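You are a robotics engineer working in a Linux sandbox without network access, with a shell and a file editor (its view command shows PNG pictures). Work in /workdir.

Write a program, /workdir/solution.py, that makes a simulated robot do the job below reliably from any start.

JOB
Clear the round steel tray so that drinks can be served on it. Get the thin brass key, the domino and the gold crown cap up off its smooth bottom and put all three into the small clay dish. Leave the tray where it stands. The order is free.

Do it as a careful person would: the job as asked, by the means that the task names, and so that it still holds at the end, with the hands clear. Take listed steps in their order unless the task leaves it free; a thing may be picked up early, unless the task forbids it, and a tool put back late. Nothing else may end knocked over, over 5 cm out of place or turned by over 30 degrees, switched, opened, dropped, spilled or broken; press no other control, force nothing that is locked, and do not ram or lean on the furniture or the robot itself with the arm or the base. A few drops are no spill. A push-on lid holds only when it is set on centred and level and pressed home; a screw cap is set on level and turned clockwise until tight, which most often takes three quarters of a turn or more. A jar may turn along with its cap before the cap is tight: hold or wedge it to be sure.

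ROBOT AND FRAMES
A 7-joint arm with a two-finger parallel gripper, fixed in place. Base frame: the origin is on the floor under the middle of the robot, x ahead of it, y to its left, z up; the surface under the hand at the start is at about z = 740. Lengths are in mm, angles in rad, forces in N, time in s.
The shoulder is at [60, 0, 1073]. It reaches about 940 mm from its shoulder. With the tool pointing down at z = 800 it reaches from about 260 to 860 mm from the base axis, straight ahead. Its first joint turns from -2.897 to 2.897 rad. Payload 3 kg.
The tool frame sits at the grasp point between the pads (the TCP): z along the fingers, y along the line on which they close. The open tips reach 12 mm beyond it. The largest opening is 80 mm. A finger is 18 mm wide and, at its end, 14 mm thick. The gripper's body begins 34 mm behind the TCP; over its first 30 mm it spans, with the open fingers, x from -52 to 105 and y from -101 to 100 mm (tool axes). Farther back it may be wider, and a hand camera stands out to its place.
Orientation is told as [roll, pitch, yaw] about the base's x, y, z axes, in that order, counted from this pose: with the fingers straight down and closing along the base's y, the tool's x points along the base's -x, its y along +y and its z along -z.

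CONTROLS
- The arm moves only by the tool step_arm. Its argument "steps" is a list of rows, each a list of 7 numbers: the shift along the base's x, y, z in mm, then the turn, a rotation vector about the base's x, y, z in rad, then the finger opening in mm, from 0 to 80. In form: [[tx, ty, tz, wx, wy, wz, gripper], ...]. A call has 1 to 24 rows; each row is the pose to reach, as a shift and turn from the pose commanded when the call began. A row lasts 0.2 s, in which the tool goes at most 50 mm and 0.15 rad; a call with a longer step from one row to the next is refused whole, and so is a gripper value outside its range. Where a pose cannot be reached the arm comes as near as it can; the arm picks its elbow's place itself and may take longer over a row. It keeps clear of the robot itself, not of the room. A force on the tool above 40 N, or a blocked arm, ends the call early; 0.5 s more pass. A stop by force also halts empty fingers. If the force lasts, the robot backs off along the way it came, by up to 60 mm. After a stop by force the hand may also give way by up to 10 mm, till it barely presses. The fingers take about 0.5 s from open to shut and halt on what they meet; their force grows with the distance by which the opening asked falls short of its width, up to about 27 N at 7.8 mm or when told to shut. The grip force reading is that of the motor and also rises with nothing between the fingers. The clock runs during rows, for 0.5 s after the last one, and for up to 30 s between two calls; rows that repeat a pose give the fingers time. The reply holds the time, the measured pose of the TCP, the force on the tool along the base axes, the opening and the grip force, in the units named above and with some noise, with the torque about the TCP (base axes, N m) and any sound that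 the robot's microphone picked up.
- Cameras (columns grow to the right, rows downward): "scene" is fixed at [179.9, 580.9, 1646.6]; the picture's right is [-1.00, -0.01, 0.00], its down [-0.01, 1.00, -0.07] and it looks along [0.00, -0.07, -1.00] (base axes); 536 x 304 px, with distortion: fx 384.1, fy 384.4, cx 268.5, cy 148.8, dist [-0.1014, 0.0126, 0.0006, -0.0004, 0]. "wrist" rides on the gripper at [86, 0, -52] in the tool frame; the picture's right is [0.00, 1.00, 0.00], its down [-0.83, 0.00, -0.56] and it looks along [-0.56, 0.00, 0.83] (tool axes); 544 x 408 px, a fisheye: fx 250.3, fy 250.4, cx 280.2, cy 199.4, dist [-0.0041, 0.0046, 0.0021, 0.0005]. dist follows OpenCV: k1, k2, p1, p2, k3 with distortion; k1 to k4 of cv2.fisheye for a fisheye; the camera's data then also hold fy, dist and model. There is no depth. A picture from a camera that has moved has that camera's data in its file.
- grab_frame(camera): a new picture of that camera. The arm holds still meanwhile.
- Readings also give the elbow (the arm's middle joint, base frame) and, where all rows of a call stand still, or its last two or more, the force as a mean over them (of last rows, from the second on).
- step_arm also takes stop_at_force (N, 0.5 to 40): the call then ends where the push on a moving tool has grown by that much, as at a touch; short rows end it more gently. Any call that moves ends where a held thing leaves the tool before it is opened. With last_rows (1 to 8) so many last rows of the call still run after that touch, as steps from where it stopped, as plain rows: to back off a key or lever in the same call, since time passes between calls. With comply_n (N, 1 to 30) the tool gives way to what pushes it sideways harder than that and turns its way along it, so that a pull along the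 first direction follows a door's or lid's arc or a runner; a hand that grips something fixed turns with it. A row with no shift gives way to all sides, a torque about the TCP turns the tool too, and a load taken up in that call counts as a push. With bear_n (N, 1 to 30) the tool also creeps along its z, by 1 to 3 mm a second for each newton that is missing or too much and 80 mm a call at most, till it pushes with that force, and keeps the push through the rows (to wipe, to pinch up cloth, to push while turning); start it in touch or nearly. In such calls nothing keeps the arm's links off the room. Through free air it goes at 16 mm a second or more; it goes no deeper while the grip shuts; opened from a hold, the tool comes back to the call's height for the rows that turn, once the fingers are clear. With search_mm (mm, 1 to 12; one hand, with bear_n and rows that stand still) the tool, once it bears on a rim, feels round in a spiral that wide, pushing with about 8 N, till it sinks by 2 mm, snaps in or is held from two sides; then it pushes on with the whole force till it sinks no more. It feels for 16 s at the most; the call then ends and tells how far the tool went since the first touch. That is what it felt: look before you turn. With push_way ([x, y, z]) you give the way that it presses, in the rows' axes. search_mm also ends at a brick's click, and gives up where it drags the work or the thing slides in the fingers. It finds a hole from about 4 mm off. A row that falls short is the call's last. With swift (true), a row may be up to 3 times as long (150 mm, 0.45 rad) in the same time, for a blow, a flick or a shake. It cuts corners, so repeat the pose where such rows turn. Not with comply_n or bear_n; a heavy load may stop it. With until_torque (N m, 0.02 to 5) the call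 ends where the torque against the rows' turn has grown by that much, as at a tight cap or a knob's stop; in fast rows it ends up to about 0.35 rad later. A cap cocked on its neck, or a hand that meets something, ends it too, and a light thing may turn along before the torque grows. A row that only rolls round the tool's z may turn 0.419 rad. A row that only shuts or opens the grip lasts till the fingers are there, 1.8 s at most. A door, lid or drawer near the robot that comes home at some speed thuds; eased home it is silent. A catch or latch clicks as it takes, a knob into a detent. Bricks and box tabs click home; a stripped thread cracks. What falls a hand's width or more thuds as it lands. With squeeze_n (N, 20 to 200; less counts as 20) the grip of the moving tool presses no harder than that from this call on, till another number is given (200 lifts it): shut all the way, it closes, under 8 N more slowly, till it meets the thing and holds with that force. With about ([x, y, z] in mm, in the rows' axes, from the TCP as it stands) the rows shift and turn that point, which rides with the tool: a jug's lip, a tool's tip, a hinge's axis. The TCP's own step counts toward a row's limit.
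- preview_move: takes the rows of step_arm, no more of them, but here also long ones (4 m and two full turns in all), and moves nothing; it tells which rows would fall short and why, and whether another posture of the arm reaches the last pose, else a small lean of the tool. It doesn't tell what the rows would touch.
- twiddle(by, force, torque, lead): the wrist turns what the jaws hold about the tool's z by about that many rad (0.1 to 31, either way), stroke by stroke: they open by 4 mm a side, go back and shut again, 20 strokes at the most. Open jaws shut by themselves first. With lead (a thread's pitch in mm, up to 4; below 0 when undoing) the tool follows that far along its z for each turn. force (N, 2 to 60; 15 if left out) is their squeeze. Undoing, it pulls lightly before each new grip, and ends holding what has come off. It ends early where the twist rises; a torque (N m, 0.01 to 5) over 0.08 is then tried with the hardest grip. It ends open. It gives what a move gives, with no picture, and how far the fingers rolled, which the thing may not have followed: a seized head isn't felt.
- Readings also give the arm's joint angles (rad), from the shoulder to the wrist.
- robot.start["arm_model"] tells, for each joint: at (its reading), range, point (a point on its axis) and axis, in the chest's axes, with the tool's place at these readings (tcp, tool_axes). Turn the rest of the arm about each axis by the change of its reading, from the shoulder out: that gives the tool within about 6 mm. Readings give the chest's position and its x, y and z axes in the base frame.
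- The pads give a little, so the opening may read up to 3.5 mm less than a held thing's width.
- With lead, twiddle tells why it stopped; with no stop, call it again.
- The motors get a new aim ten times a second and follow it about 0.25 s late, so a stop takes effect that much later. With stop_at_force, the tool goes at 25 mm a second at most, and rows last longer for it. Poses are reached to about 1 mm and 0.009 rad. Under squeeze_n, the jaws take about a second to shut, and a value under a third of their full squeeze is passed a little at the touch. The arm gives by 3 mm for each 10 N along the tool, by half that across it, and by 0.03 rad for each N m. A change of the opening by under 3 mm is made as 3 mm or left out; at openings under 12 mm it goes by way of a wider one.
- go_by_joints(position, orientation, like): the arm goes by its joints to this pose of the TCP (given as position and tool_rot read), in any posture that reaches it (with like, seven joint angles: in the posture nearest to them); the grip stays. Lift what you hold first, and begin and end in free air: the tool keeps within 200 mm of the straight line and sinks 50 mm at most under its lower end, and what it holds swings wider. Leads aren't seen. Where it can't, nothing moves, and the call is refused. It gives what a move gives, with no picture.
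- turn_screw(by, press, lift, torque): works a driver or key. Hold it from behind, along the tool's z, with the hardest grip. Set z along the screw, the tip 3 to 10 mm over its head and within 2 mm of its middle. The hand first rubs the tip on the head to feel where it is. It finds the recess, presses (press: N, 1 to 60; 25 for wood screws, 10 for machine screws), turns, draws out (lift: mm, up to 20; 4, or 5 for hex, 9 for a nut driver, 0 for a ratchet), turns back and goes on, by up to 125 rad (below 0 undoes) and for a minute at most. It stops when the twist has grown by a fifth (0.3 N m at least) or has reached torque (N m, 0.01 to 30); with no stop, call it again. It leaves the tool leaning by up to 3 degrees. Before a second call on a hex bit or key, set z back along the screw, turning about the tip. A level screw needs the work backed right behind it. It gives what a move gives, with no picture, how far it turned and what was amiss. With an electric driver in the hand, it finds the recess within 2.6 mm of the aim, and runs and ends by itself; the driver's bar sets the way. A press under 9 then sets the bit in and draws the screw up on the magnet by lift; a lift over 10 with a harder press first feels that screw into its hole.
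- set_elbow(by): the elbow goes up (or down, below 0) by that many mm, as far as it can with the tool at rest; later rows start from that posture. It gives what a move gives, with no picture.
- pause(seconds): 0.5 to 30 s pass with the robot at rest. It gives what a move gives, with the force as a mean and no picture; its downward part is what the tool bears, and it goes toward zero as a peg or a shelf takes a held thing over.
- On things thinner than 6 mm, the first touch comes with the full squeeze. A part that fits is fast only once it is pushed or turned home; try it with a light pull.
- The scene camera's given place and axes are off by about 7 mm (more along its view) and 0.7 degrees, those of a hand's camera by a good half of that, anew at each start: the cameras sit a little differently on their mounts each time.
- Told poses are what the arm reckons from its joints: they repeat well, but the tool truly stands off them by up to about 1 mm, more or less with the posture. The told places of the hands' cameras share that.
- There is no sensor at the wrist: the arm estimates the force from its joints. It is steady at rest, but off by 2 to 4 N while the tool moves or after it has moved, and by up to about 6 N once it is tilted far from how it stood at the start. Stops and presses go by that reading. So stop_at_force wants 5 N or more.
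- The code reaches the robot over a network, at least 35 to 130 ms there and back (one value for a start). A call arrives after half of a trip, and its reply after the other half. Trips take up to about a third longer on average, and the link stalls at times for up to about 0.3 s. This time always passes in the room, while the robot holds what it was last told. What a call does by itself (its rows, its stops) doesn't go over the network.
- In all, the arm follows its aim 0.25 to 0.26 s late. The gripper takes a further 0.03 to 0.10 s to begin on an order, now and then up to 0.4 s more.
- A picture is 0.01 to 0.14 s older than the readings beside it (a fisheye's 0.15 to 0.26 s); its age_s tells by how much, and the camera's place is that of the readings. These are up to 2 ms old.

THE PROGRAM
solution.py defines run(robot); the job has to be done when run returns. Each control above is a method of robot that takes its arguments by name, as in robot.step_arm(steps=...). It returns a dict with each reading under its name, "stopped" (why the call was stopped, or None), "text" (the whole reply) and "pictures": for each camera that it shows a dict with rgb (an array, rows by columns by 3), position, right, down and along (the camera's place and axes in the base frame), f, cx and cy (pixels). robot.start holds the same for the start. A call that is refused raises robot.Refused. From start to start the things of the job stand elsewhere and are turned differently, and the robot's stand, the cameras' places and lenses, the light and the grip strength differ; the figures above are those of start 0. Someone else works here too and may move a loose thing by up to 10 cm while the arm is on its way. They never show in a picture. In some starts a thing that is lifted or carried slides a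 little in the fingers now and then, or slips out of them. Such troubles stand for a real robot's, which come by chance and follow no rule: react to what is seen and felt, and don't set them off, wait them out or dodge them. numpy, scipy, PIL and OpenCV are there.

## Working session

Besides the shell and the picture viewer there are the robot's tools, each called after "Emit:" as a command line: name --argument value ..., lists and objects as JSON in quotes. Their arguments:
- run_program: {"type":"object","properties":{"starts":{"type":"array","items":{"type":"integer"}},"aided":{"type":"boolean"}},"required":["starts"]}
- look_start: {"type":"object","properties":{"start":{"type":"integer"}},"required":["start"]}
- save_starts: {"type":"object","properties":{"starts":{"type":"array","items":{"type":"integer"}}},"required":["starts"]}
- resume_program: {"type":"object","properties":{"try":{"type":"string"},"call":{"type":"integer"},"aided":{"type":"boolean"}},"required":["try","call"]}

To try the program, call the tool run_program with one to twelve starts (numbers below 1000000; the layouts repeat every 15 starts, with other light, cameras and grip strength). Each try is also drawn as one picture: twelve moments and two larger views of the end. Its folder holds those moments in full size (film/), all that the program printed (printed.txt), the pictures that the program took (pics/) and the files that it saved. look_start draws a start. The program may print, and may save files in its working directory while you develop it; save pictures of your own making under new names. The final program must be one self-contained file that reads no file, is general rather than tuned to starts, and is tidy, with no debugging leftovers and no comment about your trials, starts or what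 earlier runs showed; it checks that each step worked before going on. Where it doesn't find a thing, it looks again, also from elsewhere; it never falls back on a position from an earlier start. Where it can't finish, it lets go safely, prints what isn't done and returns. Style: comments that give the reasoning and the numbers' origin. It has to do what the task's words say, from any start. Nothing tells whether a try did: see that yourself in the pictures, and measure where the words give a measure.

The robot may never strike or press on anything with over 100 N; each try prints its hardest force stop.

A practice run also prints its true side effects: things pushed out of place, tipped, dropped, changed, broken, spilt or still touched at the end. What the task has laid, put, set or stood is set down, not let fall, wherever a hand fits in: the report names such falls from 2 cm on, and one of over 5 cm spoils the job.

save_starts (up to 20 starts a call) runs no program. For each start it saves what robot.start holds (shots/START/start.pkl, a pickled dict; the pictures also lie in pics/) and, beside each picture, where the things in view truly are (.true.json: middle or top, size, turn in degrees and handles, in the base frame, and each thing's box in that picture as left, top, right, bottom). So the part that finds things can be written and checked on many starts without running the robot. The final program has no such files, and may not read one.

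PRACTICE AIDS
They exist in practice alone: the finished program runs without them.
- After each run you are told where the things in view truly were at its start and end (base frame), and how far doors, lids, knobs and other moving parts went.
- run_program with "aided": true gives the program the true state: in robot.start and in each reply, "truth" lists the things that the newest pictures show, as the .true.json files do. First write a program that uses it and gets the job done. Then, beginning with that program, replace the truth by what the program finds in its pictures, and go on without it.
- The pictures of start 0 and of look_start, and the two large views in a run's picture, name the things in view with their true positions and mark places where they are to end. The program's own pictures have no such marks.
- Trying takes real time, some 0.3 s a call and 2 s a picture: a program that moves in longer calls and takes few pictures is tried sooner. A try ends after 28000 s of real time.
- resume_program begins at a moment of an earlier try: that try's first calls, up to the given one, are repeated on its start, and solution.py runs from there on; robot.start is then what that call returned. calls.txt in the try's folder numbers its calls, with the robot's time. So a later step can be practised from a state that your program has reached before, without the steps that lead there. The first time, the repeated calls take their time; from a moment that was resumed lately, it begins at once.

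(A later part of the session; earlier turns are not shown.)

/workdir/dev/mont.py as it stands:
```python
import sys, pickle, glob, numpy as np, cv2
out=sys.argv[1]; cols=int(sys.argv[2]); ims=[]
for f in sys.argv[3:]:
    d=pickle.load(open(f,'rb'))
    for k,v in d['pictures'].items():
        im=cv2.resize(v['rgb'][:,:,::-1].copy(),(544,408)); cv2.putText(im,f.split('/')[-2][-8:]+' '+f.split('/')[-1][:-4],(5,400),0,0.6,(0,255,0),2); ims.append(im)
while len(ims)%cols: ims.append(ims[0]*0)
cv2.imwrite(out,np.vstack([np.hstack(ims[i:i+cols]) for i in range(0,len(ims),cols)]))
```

View /workdir/m.png

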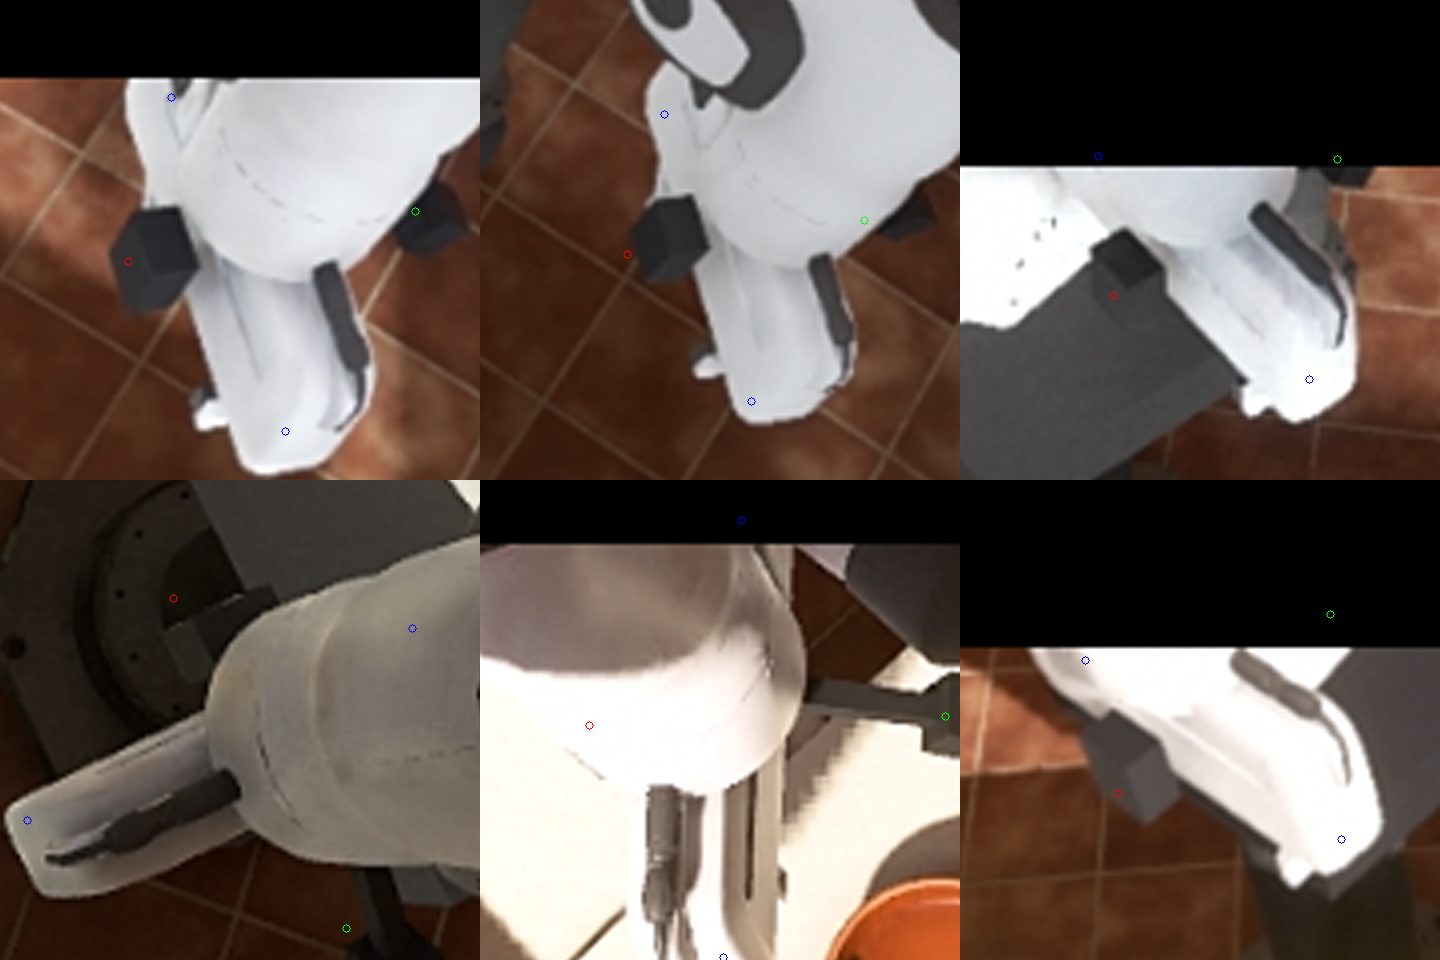

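```bash
cd /workdir; cat > dev/aided.py <<'E'
import numpy as np, cv2, pickle
from scipy.spatial.transform import Rotation
np.set_printoptions(suppress=True, precision=2, linewidth=160)
DOWN = np.diag([-1., 1., -1.])
TABLE=740.
UP=np.array([0,0,1.])
def orientation(ang):
    yaw, pitch, roll = ang
    return Rotation.from_euler('yxz', [pitch, roll, yaw]).as_matrix() @ DOWN
def unit(a): return np.array([np.cos(a), np.sin(a)])
class Arm:
    def __init__(s, robot):
        s.r = robot; s.ang = np.zeros(3); s.note(robot.start); s.w = 80.; s.n=0
        m=robot.start['arm_model']; P=np.array(m['point'])
        s.shoulder=P[1]+robot.start['chest position']
        s.L=np.linalg.norm(P[3]-P[1])+np.linalg.norm(P[5]-P[3])
    def note(s, rep):
        s.rep = rep
        s.p = np.array(rep['position'], float)
        s.R = Rotation.from_euler('xyz', rep['tool_rot']).as_matrix() @ DOWN
        pitch, roll, yaw = Rotation.from_matrix(s.R @ DOWN).as_euler('yxz')
        yaw += 2*np.pi*np.round((s.ang[0]-yaw)/2/np.pi)
        s.ang=np.array([yaw,pitch,roll])
        return rep
    def az(s,p): return np.arctan2(p[1]-s.shoulder[1],p[0]-s.shoulder[0])
    def slack(s,p,R):
        d=p-207*R[:,2]-s.shoulder; al=d@R[:,2]
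        return s.L-np.hypot(al,np.sqrt(d@d-al*al)-88)
    def go(s, p, ang=None, w=None, step=40., **kw):
        p = np.array(p, float); ang = s.ang.copy() if ang is None else np.array(ang, float)
        if w is not None: s.w = w
        while True:
            a0 = s.ang; p0 = s.p
            n = int(max(1, np.ceil(np.linalg.norm(p-p0)/step), np.ceil(np.abs(ang-a0).sum()/0.14)))
            rows = [[*((p-p0)*k/n), *Rotation.from_matrix(orientation(a0+(ang-a0)*k/n) @ s.R.T).as_rotvec(), s.w] for k in range(1, min(n, 20)+1)]
            rep = s.note(s.r.step_arm(steps=[[float(v) for v in r] for r in rows], **kw))
            if n <= 20 or rep['stopped']:
                if rep['stopped'] or np.linalg.norm(s.p-p)>2.5 or np.abs(s.ang-ang).max()>0.03:
                    print('   go', p, np.degrees(ang), '->', s.p-p, np.degrees(s.ang-ang), 'F', rep['contact_force'], 'w', rep['width'], 't', rep['clock'], str(rep['stopped'])[:70])
                return rep
    def grip(s, w, **kw):
        s.w = w
        rep = s.note(s.r.step_arm(steps=[[0,0,0,0,0,0,w]]*2, **kw))
        return rep
    def look(s, cam='wrist', tag=''):
        rep = s.r.grab_frame(camera=cam)
        s.n += 1
        pickle.dump(dict(rep, p=s.p, R=s.R, width=s.rep['width']), open(f'v{s.n:02d}_{tag}.pkl','wb'))
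        return rep
    def view(s, xy, h, turn, pitch, tag):
        ang=np.array([s.az(xy)+np.radians(turn), np.radians(pitch), 0]); R=orientation(ang)
        p=np.array([*xy[:2],TABLE+h])-R@[86,0,-52]
        while s.slack(p,R)<15: p[:2]-=5*unit(s.az(p))
        s.go(p,ang)
        return s.look(tag=tag)
def grid(xs,ys,zs): return np.array(np.meshgrid(xs,ys,zs),float).reshape(3,-1).T
BODY=np.vstack([grid([-14,14],np.linspace(-90,90,25),[-34]),grid([-24,24],np.linspace(-101,101,25),[-43]),
    grid([-52,-44,-36],[-22,-11,0,11,22],[-46]),grid([67,77,86,95,105],[-18,0,18],[-34])])
def fingers(w):
    return np.vstack([grid([-9,0,9],[sg*(w/2+t) for sg in (-1,1) for t in ts],[z]) for z,ts in [(12,(0,7,14)),(2,(0,14)),(-8,(17,)),(-18,(25,))]])
PAD=grid(np.linspace(-9,9,19),[0],np.linspace(-8,12,41))
TRAY=([90,113,143,151,152],[4,37,46,46,0]); DISH=([55,58,70,71],[6,35,35,0])
def gap(P,c,prof):
    r=np.linalg.norm(P[:,:2]-c[:2],axis=1); z=P[:,2]-TABLE
    rs=np.arange(prof[0][0],prof[0][-1]+1,2.); zs=np.interp(rs,*prof)
    d=np.hypot(r[:,None]-rs, np.maximum(z[:,None]-zs,0))
    return d.min()
SIZE={'domino':(-22,22,11,10),'crown cap':(-16.5,16.5,16.5,8),'door key':(-11.5,38.5,11.5,2.4)}
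def outside(P,t):
    a,b,hw,h=SIZE[t['name']]; d=P[:,:2]-t['xy']
    if t['name']=='crown cap': flat=np.linalg.norm(d,axis=1)-hw
    else:
        u=d@unit(t['yaw']); v=d@unit(t['yaw']+np.pi/2)
        e=np.stack([np.abs(u-(a+b)/2)-(b-a)/2,np.abs(v)-hw],1)
        flat=np.linalg.norm(np.maximum(e,0),axis=1)+np.minimum(e.max(1),0)
    return np.maximum(flat,P[:,2]-t['z']-h).min()
def outline(t):
    a,b,hw,h=SIZE[t['name']]
    if t['name']=='crown cap': L=np.array([hw*unit(x) for x in np.arange(16)*np.pi/8])
    else: L=grid(np.linspace(a,b,7),[-hw,0,hw],[0])[:,:2]
    xy=t['xy']+L[:,:1]*unit(t['yaw'])+L[:,1:]*unit(t['yaw']+np.pi/2)
    return np.c_[xy,np.full(len(xy),t['z'])]
def tcp_for(t,R,w):
    low=(fingers(w)@R.T)[:,2].min(); pad=PAD@R.T
    aim=pad[pad[:,2]-pad[:,2].min()<SIZE[t['name']][3]].mean(0)
    return np.array([*(t['xy']-aim[:2]),t['z']-low])
def plan_grasp(a,t,others,tray,dish):
    az=a.az(t['xy']); best=None
    if t['name']=='crown cap': ways=[(y,33) for y in np.arange(24)*np.pi/12]
    elif t['name']=='domino': ways=[(t['yaw']+k*np.pi/2,44 if k%2 else 22) for k in range(4)]
    else: ways=[(t['yaw']+k*np.pi,23) for k in range(2)]
    for yaw,wd in ways:
        rel=(yaw-az+np.radians(140))%(2*np.pi)-np.radians(140)
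        if not -np.radians(80)<rel<np.radians(200): continue
        for pitch in range(0,37,3):
            for roll in (0,-3,3,-6,6):
                ang=np.array([az+rel,np.radians(pitch),np.radians(roll)]); R=orientation(ang); w=wd+16
                p=tcp_for(t,R,w)
                sl=a.slack(p,R)
                if sl<6: continue
                B=p+BODY@R.T; F=p+fingers(w)@R.T
                gb=min(gap(B,tray,TRAY),gap(B,dish,DISH)); gf=min([gap(F,tray,TRAY),gap(F,dish,DISH)]+[outside(F,o) for o in others])
                cost=3*max(0,7-gb)+3*max(0,6-gf)+0.15*pitch+1.0*abs(roll)+0.5*max(0,14-sl)+1.5*abs(rel-np.radians(160))+(2 if wd>40 else 0)
                if best is None or cost<best[0]: best=(cost,p,ang,w,wd,gb,gf,sl)
    print(' grasp',t['name'],best[1],np.degrees(best[2]),'gaps',np.array(best[5:]))
    return best[1:5]
def plan_place(a,t,p0,ang0,w,placed,tray,dish):
    best=None; az=a.az(dish)
    for rel in np.radians(np.arange(60,200,15)):
        ang=np.array([az+rel,ang0[1],ang0[2]]); R=orientation(ang); turn=ang[0]-ang0[0]
        off=Rotation.from_euler('z',turn).apply(p0-[*t['xy'],t['z']])
        for dx in range(-40,41,5):
            for dy in range(-40,41,5):
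                if np.hypot(dx,dy)>41: continue
                n=dict(t,xy=dish[:2]+[dx,dy],yaw=t['yaw']+turn,z=TABLE+6); p=np.array([*n['xy'],n['z']])+off
                if a.slack(p,R)<10: continue
                F=np.vstack([p+fingers(w)@R.T,outline(n)])
                gw=gap(F,dish,DISH)
                if gw<2: continue
                go=min([outside(F,o) for o in placed],default=20)
                B=p+BODY@R.T; gb=min(gap(B,tray,TRAY),gap(B,dish,DISH))
                mid=outline(n)[:,:2].mean(0)-dish[:2]
                cost=3*max(0,6-gw)+2*max(0,4-go)+3*max(0,6-gb)-0.2*np.linalg.norm(mid)+1.0*abs(turn)
                if best is None or cost<best[0]: best=(cost,p,ang,gw,go,gb)
    print(' place',best[1],np.degrees(best[2]),'gaps',np.array(best[3:]))
    return best[1:3]
def run(robot):
    a = Arm(robot); W={}
    def upd(rep):
        for x in rep['truth']:
            xy=np.array(x['centre'][:2]); yaw=np.radians(x['yaw'])
            if x['name']=='door key': xy=xy-13.5*unit(yaw)
            if x['name'] in W and np.linalg.norm(W[x['name']]['xy']-xy)>4 and x['name']!=a.held: print('  MOVED',x['name'],W[x['name']]['xy'],xy,x,a.rep['clock'],a.p)
            W[x['name']]=dict(name=x['name'],xy=xy,yaw=yaw,z=x['foot_top_z'][0],tilt=x['tilt'])
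    a.held=None
    upd(robot.start)
    if 'round tray' not in W: W['round tray']=dict(xy=W['domino']['xy']+[35,-35])
    tr=lambda: W['round tray']['xy']; di=lambda: W['small clay dish']['xy']
    upd(a.view(tr(),310,100,20,'high'))
    upd(a.view(tr(),180,90,10,'side'))
    upd(a.view(tr(),170,185,28,'mid'))
    for rnd in range(7):
        todo=[n for n in ['domino','crown cap','door key'] if np.linalg.norm(W[n]['xy']-di())>55]
        if not todo: break
        nm=todo[0]; t=W[nm]
        if rnd: upd(a.view(t['xy'] if np.linalg.norm(t['xy']-tr())>90 else tr(),180,170,25,'mid')); t=W[nm]
        for k in range(3):
            p,ang,w,wd=plan_grasp(a,t,[W[n] for n in SIZE if n!=nm],tr(),di())
            a.go(p+[0,0,55],ang,w); upd(a.look(tag='pre'))
            if np.linalg.norm(W[nm]['xy']-t['xy'])<2: break
            t=W[nm]
        a.go(p+[0,0,14],ang,step=20); a.go(p-[0,0,5],ang,step=2,stop_at_force=6)
        dz=a.p[2]-p[2]
        if nm!='door key': a.go(a.p+[0,0,1.0])
        rep=a.grip(0,squeeze_n=200)
        print(' shut',nm,'dz %.1f'%dz,rep['width'],rep['grip_force'],rep['contact_force'],rep['clock']); a.held=nm
        zf=TABLE+56+p[2]-t['z']
        rep=a.go([*a.p[:2],zf],step=15); upd(a.look(tag='lift'))
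        print(' lifted',rep['width'],W[nm])
        if rep['width']>wd-6:
            q=di()
            rep=a.go([*(q+0*unit(a.ang[0])),zf],[a.az(q)+np.clip(ang[0]-a.az(p),np.radians(60),np.radians(195)),ang[1],ang[2]],step=25); upd(a.look(tag='dish'))
            print(' carried',rep['width'],W[nm])
        if rep['width']>wd-6:
            q,an=plan_place(a,t,p,ang,wd+8,[W[n] for n in SIZE if n!=nm and np.linalg.norm(W[n]['xy']-di())<55],tr(),di())
            a.go([*q[:2],zf-8],an); a.go(q+[0,0,14],an,step=15); rep=a.go(q-[0,0,5],an,step=2,stop_at_force=6)
            print(' set dz %.1f'%(a.p[2]-q[2]),rep['width'])
            a.go(a.p+[0,0,1.5]); a.grip(wd+8)
            a.go([*a.p[:2],zf+10],step=25)
        else:
            print('LOST',nm,rep['text']); a.go(a.p+[0,0,20],w=60)
        upd(a.view(di(),170,170,25,'indish')); a.held=None
        print(' now',W[nm])
        if np.linalg.norm(W[nm]['xy']-di())>55:
            upd(a.view((di()+tr())/2,320,170,25,'search')); upd(a.look('scene','scene'))
    upd(a.view(tr(),180,170,25,'empty'))
E
cp dev/aided.py solution.py
```

```text
(no output)
```

Emit:
run_program --starts '[10,13]' --aided true

```text
start 10: the program ran to its end; ended at 159 s after 122 calls; force stops 1, the hardest at 40 N; side effects: none; picture: runs/005_start10/film.png
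truly, at the start (base frame, mm): domino middle [210.0, 832.0, 749.0], turned 45.0 degrees; small clay dish middle [480.0, 474.0, 757.0], turned 16.0 degrees; crown cap middle [296.0, 819.0, 748.0], turned 45.0 degrees; door key middle [253.0, 748.0, 745.0], turned 45.0 degrees
truly, at the end (base frame, mm): domino middle [496.0, 495.0, 751.0], turned 48.0 degrees; small clay dish middle [480.0, 474.0, 757.0], turned 16.0 degrees; crown cap middle [480.0, 452.0, 750.0], turned -94.0 degrees; door key middle [253.0, 748.0, 745.0], turned 45.0 degrees; round tray middle [246.0, 797.0, 763.0], turned 45.0 degrees
0.8
joint angles: [1.007, 1.058, 0.527, 1.234, -0.778, 0.97, -2.196]
elbow: [190.9, 284.2, 1166.0]
joints allow a turn about the tool's z of: [4.887, -1.571]
chest position: [0.2, -0.1, 1073.0]
chest axes: [[1.0, 0.0, 0.0], [0.0, 1.0, 0.0], [0.0, 0.0, 1.0]]
stops so far: 1, the hardest at 40 N
 now {'name': 'door key', 'xy': array([243.45, 738.45]), 'yaw': np.float64(0.7853981633974483), 'z': 744.0, 'tilt': 0}
 grasp door key [243.82 740.56 760.69] [225.   9.   6.] gaps [15.99  5.98 49.89]
   go [243.82 740.56 755.69] [225.   9.   6.] -> [0.18 0.44 5.51] [-0.15  0.05  0.05] F [0.9, 1.2, 1.4] w 38.6 t 128.0 stopped in row 10: the force on the tool changed by as much as was ask
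 shut door key dz 0.5 0.0 31.8 [0.4, 0.4, 0.5] 129.3
 lifted 0.0 {'name': 'door key', 'xy': array([243.45, 738.45]), 'yaw': np.float64(0.7853981633974483), 'z': 744.0, 'tilt': 0}
LOST door key clock: 130.7
position: [243.6, 740.1, 811.8]
tool_rot: [0.107, 0.157, -2.342]
contact_force: [-0.6, -0.9, -2.5]
torque: [0.03, -0.13, 0.01]
width: 0.0
grip_force: 30.4
joint angles: [1.011, 1.056, 0.52, 1.234, -0.771, 0.97, -2.199]
elbow: [190.1, 285.1, 1167.2]
joints allow a turn about the tool's z of: [4.887, -1.571]
chest position: [0.2, -0.1, 1073.0]
chest axes: [[1.0, 0.0, 0.0], [0.0, 1.0, 0.0], [0.0, 0.0, 1.0]]
stops so far: 1, the hardest at 40 N
 now {'name': 'door key', 'xy': array([243.45, 738.45]), 'yaw': np.float64(0.7853981633974483), 'z': 744.0, 'tilt': 0}
 grasp door key [243.82 740.56 760.69] [225.   9.   6.] gaps [15.99  5.98 49.89]
   go [243.82 740.56 755.69] [225.   9.   6.] -> [ 1.38 -0.16  5.01] [ 0.21 -0.02 -0.34] F [1.0, -2.0, 1.6] w 38.9 t 146.1 stopped in row 10: the force on the tool changed by as much as was ask
 shut door key dz 0.0 0.0 31.1 [0.2, -0.8, -0.6] 148.3
 lifted 0.0 {'name': 'door key', 'xy': array([243.45, 738.45]), 'yaw': np.float64(0.7853981633974483), 'z': 744.0, 'tilt': 0}
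LOST door key clock: 149.7
position: [243.7, 740.4, 813.0]
tool_rot: [0.1, 0.156, -2.337]
contact_force: [1.9, 0.6, -1.9]
torque: [-0.04, 0.08, -0.16]
width: 0.0
grip_force: 31.4
joint angles: [1.007, 1.052, 0.52, 1.239, -0.764, 0.963, -2.208]
elbow: [191.1, 284.0, 1168.0]
joints allow a turn about the tool's z of: [4.887, -1.571]
chest position: [0.2, -0.1, 1073.0]
chest axes: [[1.0, 0.0, 0.0], [0.0, 1.0, 0.0], [0.0, 0.0, 1.0]]
stops so far: 1, the hardest at 40 N
 now {'name': 'door key', 'xy': array([243.45, 738.45]), 'yaw': np.float64(0.7853981633974483), 'z': 744.0, 'tilt': 0}

start 13: the program ran to its end; ended at 138 s after 124 calls; force stops 0; side effects: none; picture: runs/005_start13/film.png
truly, at the start (base frame, mm): domino middle [310.0, 791.0, 749.0], turned 45.0 degrees; small clay dish middle [565.0, 596.0, 757.0], turned 28.0 degrees; crown cap middle [396.0, 778.0, 748.0], turned 45.0 degrees; door key middle [353.0, 707.0, 745.0], turned 45.0 degrees
truly, at the end (base frame, mm): domino middle [579.0, 616.0, 751.0], turned 49.0 degrees; small clay dish middle [565.0, 596.0, 757.0], turned 28.0 degrees; crown cap middle [595.0, 583.0, 750.0], turned -57.0 degrees; door key middle [354.0, 707.0, 745.0], turned 45.0 degrees; round tray middle [346.0, 757.0, 763.0], turned 45.0 degrees
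 0.152, -2.344]
contact_force: [-0.4, -0.8, -0.7]
torque: [0.05, -0.1, -0.05]
width: 0.0
grip_force: 19.2
joint angles: [0.935, 0.977, 0.377, 1.323, -0.621, 0.86, -2.384]
elbow: [216.2, 264.0, 1185.9]
joints allow a turn about the tool's z of: [5.061, -1.396]
chest position: [0.2, 0.1, 1073.1]
chest axes: [[1.0, 0.0, 0.0], [0.0, 1.0, 0.0], [0.0, 0.0, 1.0]]
 now {'name': 'door key', 'xy': array([343.45, 697.45]), 'yaw': np.float64(0.7853981633974483), 'z': 744.0, 'tilt': 0}
 grasp door key [343.82 699.56 760.69] [225.   9.   6.] gaps [15.99  5.98 62.43]
   go [343.82 699.56 755.69] [225.   9.   6.] -> [-0.02  0.34  5.21] [-0.18  0.05  0.22] F [-0.7, -0.8, 1.0] w 38.5 t 113.0 stopped in row 10: the force on the tool changed by as much as was ask
 shut door key dz 0.2 0.0 20.4 [-0.8, -0.5, 0.7] 114.1
 lifted 0.0 {'name': 'door key', 'xy': array([343.45, 697.45]), 'yaw': np.float64(0.7853981633974483), 'z': 744.0, 'tilt': 0}
LOST door key clock: 115.5
position: [343.9, 699.4, 812.1]
tool_rot: [0.11, 0.157, -2.342]
contact_force: [0.9, -0.6, 1.3]
torque: [-0.04, 0.05, -0.09]
width: 0.0
grip_force: 19.6
joint angles: [0.927, 0.981, 0.394, 1.325, -0.651, 0.866, -2.368]
elbow: [217.8, 263.2, 1185.9]
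joints allow a turn about the tool's z of: [5.061, -1.396]
chest position: [0.2, 0.1, 1073.1]
chest axes: [[1.0, 0.0, 0.0], [0.0, 1.0, 0.0], [0.0, 0.0, 1.0]]
 now {'name': 'door key', 'xy': array([343.45, 697.45]), 'yaw': np.float64(0.7853981633974483), 'z': 744.0, 'tilt': 0}
 grasp door key [343.82 699.56 760.69] [225.   9.   6.] gaps [15.99  5.98 62.43]
   go [343.82 699.56 755.69] [225.   9.   6.] -> [-0.12  0.34  5.11] [ 0.07 -0.07 -0.17] F [-1.0, -0.6, 1.7] w 38.5 t 127.0 stopped in row 10: the force on the tool changed by as much as was ask
 shut door key dz 0.1 0.0 18.4 [-1.1, -0.2, 0.9] 128.1
 lifted 0.0 {'name': 'door key', 'xy': array([344.45, 697.45]), 'yaw': np.float64(0.7853981633974483), 'z': 744.0, 'tilt': 0}
LOST door key clock: 129.5
position: [343.4, 699.2, 812.2]
tool_rot: [0.105, 0.155, -2.339]
contact_force: [0.2, 0.3, -0.1]
torque: [-0.06, -0.05, -0.16]
width: 0.0
grip_force: 18.0
joint angles: [0.911, 0.983, 0.414, 1.326, -0.663, 0.867, -2.368]
elbow: [221.0, 261.0, 1185.0]
joints allow a turn about the tool's z of: [5.061, -1.396]
chest position: [0.2, 0.1, 1073.1]
chest axes: [[1.0, 0.0, 0.0], [0.0, 1.0, 0.0], [0.0, 0.0, 1.0]]
 now {'name': 'door key', 'xy': array([344.45, 697.45]), 'yaw': np.float64(0.7853981633974483), 'z': 744.0, 'tilt': 0}
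```

```bash
cd /workdir; for s in 10 13; do grep -E "^ |^LOST" runs/005_start$s/printed.txt | cut -c1-190 | head -22; echo; done
```

```text
 grasp domino [209.54 830.33 761.8 ] [225.  21.  -6.] gaps [12.5   9.03 14.2 ]
   go [209.54 830.33 756.8 ] [225.  21.  -6.] -> [-0.14 -0.13  5.2 ] [-0.02  0.03  0.11] F [1.4, -1.1, 0.7] w 37.7 t 18.1 stopped in row 10: the force on the tool changed by as much as was a
 shut domino dz 0.2 20.7 40.4 [0.1, -2.0, 0.0] 20.2
 lifted 20.7 {'name': 'domino', 'xy': array([210., 832.]), 'yaw': np.float64(0.767944870877505), 'z': 794.0, 'tilt': 0}
 carried 20.7 {'name': 'domino', 'xy': array([482., 476.]), 'yaw': np.float64(0.22689280275926285), 'z': 795.0, 'tilt': 0}
 place [494.64 492.3  763.8 ] [228.48  21.    -6.  ] gaps [ 6.31 20.    8.32]
   go [494.64 492.3  758.8 ] [228.48  21.    -6.  ] -> [ 0.66 -0.1   6.3 ] [ 0.05 -0.08 -0.05] F [-0.2, -1.0, 1.2] w 20.7 t 31.8 stopped in row 10: the force on the tool changed by as much a
 set dz 1.3 20.7
 now {'name': 'domino', 'xy': array([496., 495.]), 'yaw': np.float64(0.8377580409572782), 'z': 746.0, 'tilt': 0}
 grasp crown cap [294.97 818.22 760.77] [240.  27.   3.] gaps [ 9.47  6.73 16.4 ]
   go [294.97 818.22 755.77] [240.  27.   3.] -> [0.43 0.08 5.23] [ 0.19 -0.38 -0.13] F [1.2, 0.9, 0.4] w 48.8 t 45.4 stopped in row 11: the force on the tool changed by as much as was ask
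 shut crown cap dz 0.2 29.2 40.0 [-0.5, -0.2, 0.5] 47.2
 lifted 29.2 {'name': 'crown cap', 'xy': array([298., 821.]), 'yaw': np.float64(0.6632251157578453), 'z': 793.0, 'tilt': 3}
 carried 29.2 {'name': 'crown cap', 'xy': array([482., 474.]), 'yaw': np.float64(0.20943951023931956), 'z': 793.0, 'tilt': 3}
 place [480.1  455.29 762.77] [108.48  27.     3.  ] gaps [5.75 3.98 6.84]
   go [480.1  455.29 757.77] [108.48  27.     3.  ] -> [-0.1   0.31  7.53] [-0.27  0.14 -0.04] F [-0.8, -1.4, 1.6] w 29.2 t 60.2 stopped in row 9: the force on the tool changed by as much as
 set dz 2.5 29.2
 now {'name': 'crown cap', 'xy': array([480., 452.]), 'yaw': np.float64(-1.6406094968746698), 'z': 746.0, 'tilt': 0}
 grasp door key [243.82 740.56 760.69] [225.   9.   6.] gaps [15.99  5.98 49.89]
   go [243.82 740.56 755.69] [225.   9.   6.] -> [0.08 0.34 5.21] [-0.11  0.04 -0.17] F [0.8, -0.6, 2.6] w 38.2 t 76.0 stopped in row 9: the force on the tool changed by as much as was aske
 shut door key dz 0.2 0.0 30.0 [0.5, 0.0, 2.2] 77.2
 lifted 0.0 {'name': 'door key', 'xy': array([243.45, 738.45]), 'yaw': np.float64(0.7853981633974483), 'z': 744.0, 'tilt': 0}

 grasp domino [309.49 789.9  759.63] [225.  15.  -3.] gaps [ 8.01  7.1  15.33]
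   go [309.49 789.9  754.63] [225.  15.  -3.] -> [ 0.21 -0.1   5.07] [0.14 0.03 0.18] F [-1.2, -0.8, 2.4] w 37.8 t 16.5 stopped in row 9: the force on the tool changed by as much as was aske
 shut domino dz 0.1 21.3 26.1 [-0.4, 0.5, 0.8] 18.4
 lifted 21.3 {'name': 'domino', 'xy': array([310., 792.]), 'yaw': np.float64(0.7853981633974483), 'z': 795.0, 'tilt': 0}
 carried 21.3 {'name': 'domino', 'xy': array([567., 597.]), 'yaw': np.float64(0.3839724354387525), 'z': 795.0, 'tilt': 0}
 place [579.58 614.86 761.63] [229.73  15.    -3.  ] gaps [ 6.41 20.   12.31]
   go [579.58 614.86 756.63] [229.73  15.    -3.  ] -> [0.52 0.34 6.07] [-0.07  0.03  0.18] F [-0.9, 0.3, 0.7] w 21.3 t 28.6 stopped in row 10: the force on the tool changed by as much as wa
 set dz 1.1 21.3
 now {'name': 'domino', 'xy': array([580., 616.]), 'yaw': np.float64(0.8552113334772214), 'z': 746.0, 'tilt': 0}
 grasp crown cap [395.06 777.06 758.62] [225.  24.   0.] gaps [ 6.93  7.79 14.83]
  MOVED crown cap [396. 778.] [362. 817.] {'name': 'crown cap', 'centre': [362.0, 817.0, 748.0], 'size': [33.0, 34.0, 8.0], 'yaw': 46.0, 'tilt': 0, 'foot_top_z': [744.0, 752.0]} 36.9 [394.9 
 grasp crown cap [361.65 815.68 759.  ] [255.  36.   0.] gaps [10.07  9.89 14.03]
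   go [361.65 815.68 754.  ] [255.  36.   0.] -> [-0.45 -0.28  5.  ] [-0.2  -0.02  0.  ] F [0.9, 0.0, 0.6] w 49.3 t 42.7 stopped in row 10: the force on the tool changed by as much as was as
 shut crown cap dz 0.0 30.8 25.7 [0.7, 0.0, 0.7] 44.6
 lifted 30.8 {'name': 'crown cap', 'xy': array([362., 817.]), 'yaw': np.float64(0.8203047484373349), 'z': 794.0, 'tilt': 0}
 carried 30.8 {'name': 'crown cap', 'xy': array([566., 598.]), 'yaw': np.float64(0.47123889803846897), 'z': 795.0, 'tilt': 0}
 place [588.77 586.58 761.  ] [154.73  36.     0.  ] gaps [ 3.21 -0.31  5.29]
   go [588.77 586.58 756.  ] [154.73  36.     0.  ] -> [-0.17  0.02  7.2 ] [-0.15  0.21  0.  ] F [-1.3, -0.3, 1.6] w 28.7 t 55.6 stopped in row 9: the force on the tool changed by as much as
 set dz 2.2 28.7
 now {'name': 'crown cap', 'xy': array([595., 583.]), 'yaw': np.float64(-0.9948376736367679), 'z': 746.0, 'tilt': 0}
 grasp door key [343.82 699.56 760.69] [225.   9.   6.] gaps [15.99  5.98 62.43]
   go [343.82 699.56 755.69] [225.   9.   6.] -> [ 0.18 -0.16  5.21] [-0.11 -0.07  0.23] F [-0.2, -1.7, 2.0] w 37.8 t 69.6 stopped in row 9: the force on the tool changed by as much as was a
```

```bash
cd /workdir; grep -E "^   go" runs/005_start10/printed.txt | cut -c1-250 | grep -v "changed by as much"; grep -n -B12 "stops so far" runs/005_start10/printed.txt | grep -E "clock|stops so" | head; grep -E "^ |^LOST" runs/005_start10/printed.txt | cut -c1-150 | sed -n 22,40p; python3 dev/mont.py m.png 3 runs/005_start10/v0[1-9]*.pkl runs/005_start10/v1[0-2]*.pkl
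```

```text
23-LOST door key clock: 78.7
35:stops so far: 1, the hardest at 40 N
41-LOST door key clock: 95.1
53:stops so far: 1, the hardest at 40 N
59-LOST door key clock: 113.8
71:stops so far: 1, the hardest at 40 N
77-LOST door key clock: 130.7
89:stops so far: 1, the hardest at 40 N
95-LOST door key clock: 149.7
107:stops so far: 1, the hardest at 40 N
 lifted 0.0 {'name': 'door key', 'xy': array([243.45, 738.45]), 'yaw': np.float64(0.7853981633974483), 'z': 744.0, 'tilt': 0}
LOST door key clock: 78.7
 now {'name': 'door key', 'xy': array([243.45, 738.45]), 'yaw': np.float64(0.7853981633974483), 'z': 744.0, 'tilt': 0}
 grasp door key [243.82 740.56 760.69] [225.   9.   6.] gaps [15.99  5.98 49.89]
   go [243.82 740.56 755.69] [225.   9.   6.] -> [-0.02 -0.76  5.21] [ 0.02 -0.07 -0.23] F [1.2, -1.8, 3.3] w 39.1 t 92.4 stopped in row 10: the force
 shut door key dz 0.2 0.0 30.6 [1.5, -1.0, 2.2] 93.6
 lifted 0.0 {'name': 'door key', 'xy': array([243.45, 738.45]), 'yaw': np.float64(0.7853981633974483), 'z': 744.0, 'tilt': 0}
LOST door key clock: 95.1
 now {'name': 'door key', 'xy': array([243.45, 738.45]), 'yaw': np.float64(0.7853981633974483), 'z': 744.0, 'tilt': 0}
 grasp door key [243.82 740.56 760.69] [225.   9.   6.] gaps [15.99  5.98 49.89]
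   go [243.82 740.56 755.69] [225.   9.   6.] -> [0.68 0.04 5.21] [-0.14  0.16 -0.06] F [-0.4, -0.6, 2.2] w 38.6 t 110.3 stopped in row 9: the force o
 shut door key dz 0.2 0.0 31.3 [-1.2, -0.4, 1.5] 111.6
 lifted 0.0 {'name': 'door key', 'xy': array([243.45, 738.45]), 'yaw': np.float64(0.7853981633974483), 'z': 744.0, 'tilt': 0}
LOST door key clock: 113.8
 now {'name': 'door key', 'xy': array([243.45, 738.45]), 'yaw': np.float64(0.7853981633974483), 'z': 744.0, 'tilt': 0}
 grasp door key [243.82 740.56 760.69] [225.   9.   6.] gaps [15.99  5.98 49.89]
   go [243.82 740.56 755.69] [225.   9.   6.] -> [0.18 0.44 5.51] [-0.15  0.05  0.05] F [0.9, 1.2, 1.4] w 38.6 t 128.0 stopped in row 10: the force on
 shut door key dz 0.5 0.0 31.8 [0.4, 0.4, 0.5] 129.3
 lifted 0.0 {'name': 'door key', 'xy': array([243.45, 738.45]), 'yaw': np.float64(0.7853981633974483), 'z': 744.0, 'tilt': 0}
```

View /workdir/m.png

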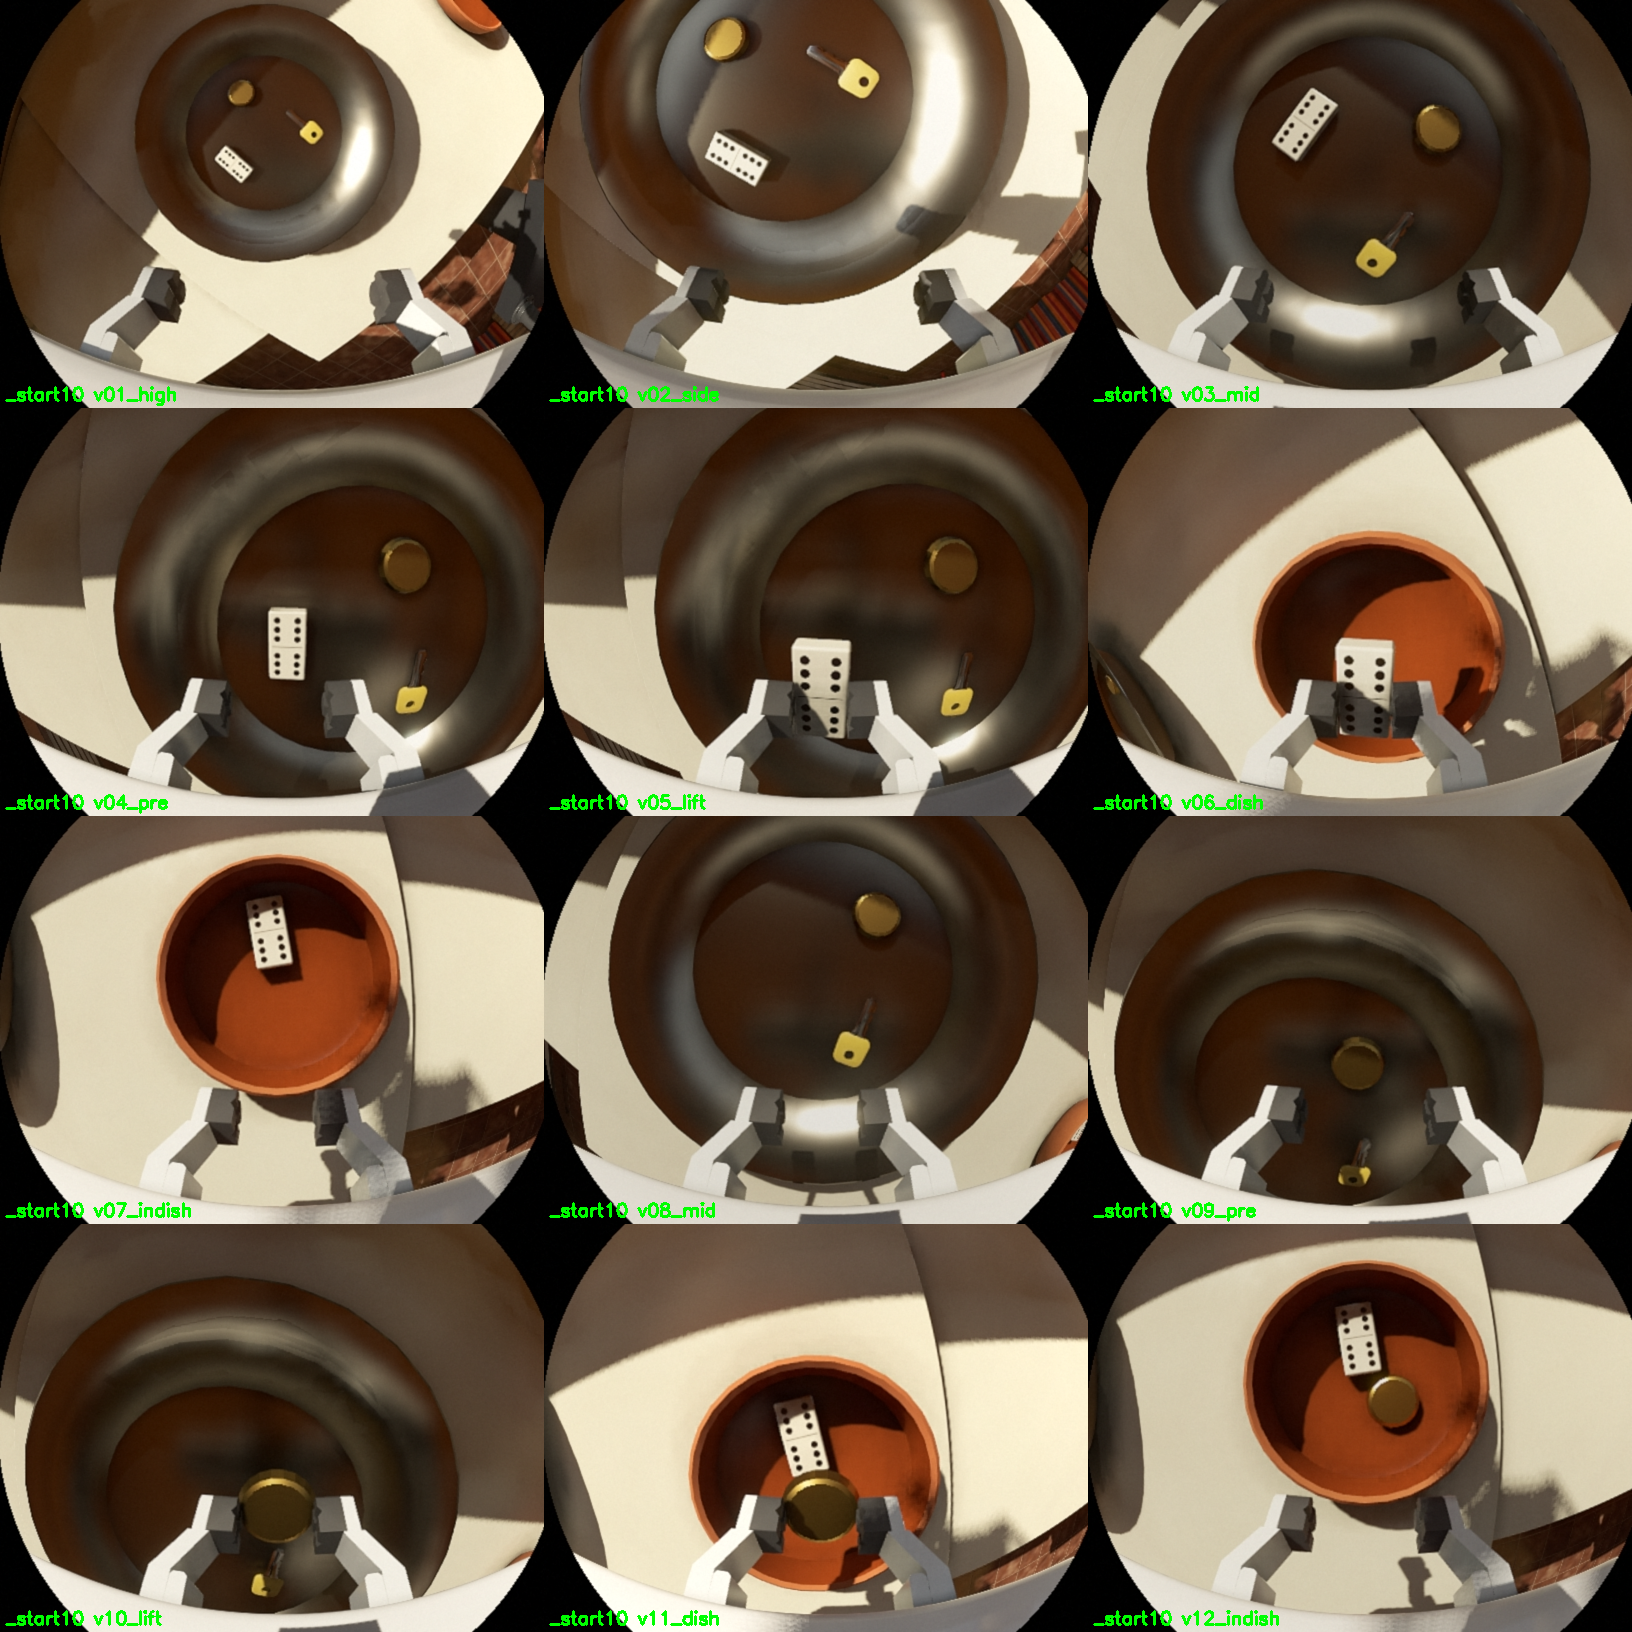

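```bash
cd /workdir; python3 - <<'E'
s=open('dev/aided.py').read()
s=s.replace("""        s.rep = rep
""","""        s.rep = rep
        if rep['stopped'] and 'as much as was asked' not in rep['stopped']: print('  STOP',rep['clock'],rep['stopped'],rep['position'],rep['contact_force'],rep['width'])
        extra=[l for l in rep['text'].split('\\n') if l.split(':')[0] not in ('clock','position','tool_rot','contact_force','torque','width','grip_force','joint angles','elbow','chest position','chest axes','mean force','stops so far') and not l.startswith('joints allow') and not l.startswith('stopped in row')]
        if extra: print('  TEXT',rep['clock'],extra)
""")
s=s.replace("""            for roll in (0,-3,3,-6,6):
""","""            for roll,room in [(r,m) for r in ((0,) if t['name']=='door key' else (0,-3,3,-6,6)) for m in (14,9)]:
""").replace("w=wd+16","w=wd+room").replace("cost=3*max(0,7-gb)+3*max(0,6-gf)+0.15*pitch","cost=3*max(0,7-gb)+3*max(0,5-gf)+0.5*(14-room)+(1.0 if t['name']=='door key' else 0.15)*pitch")
s=s.replace("print('LOST',nm,rep['text'])","print('LOST',nm,rep['clock'])")
s=s.replace("W[nm])","fmt(W[nm]))").replace("def run(robot)","def fmt(t): return '%s %s yaw %.0f z %s tilt %s'%(t['name'],t['xy'],np.degrees(t['yaw']),t['z'],t['tilt'])\ndef run(robot)")
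s=s.replace("""                if rep['stopped'] or np.linalg""","""                if 'stop_at_force' not in kw and (rep['stopped'] or np.linalg""").replace(">0.03:",">0.03):")
s=s.replace("range(7)","range(5)")
open('dev/aided.py','w').write(s)
E
cp dev/aided.py solution.py
```

```text
(no output)
```

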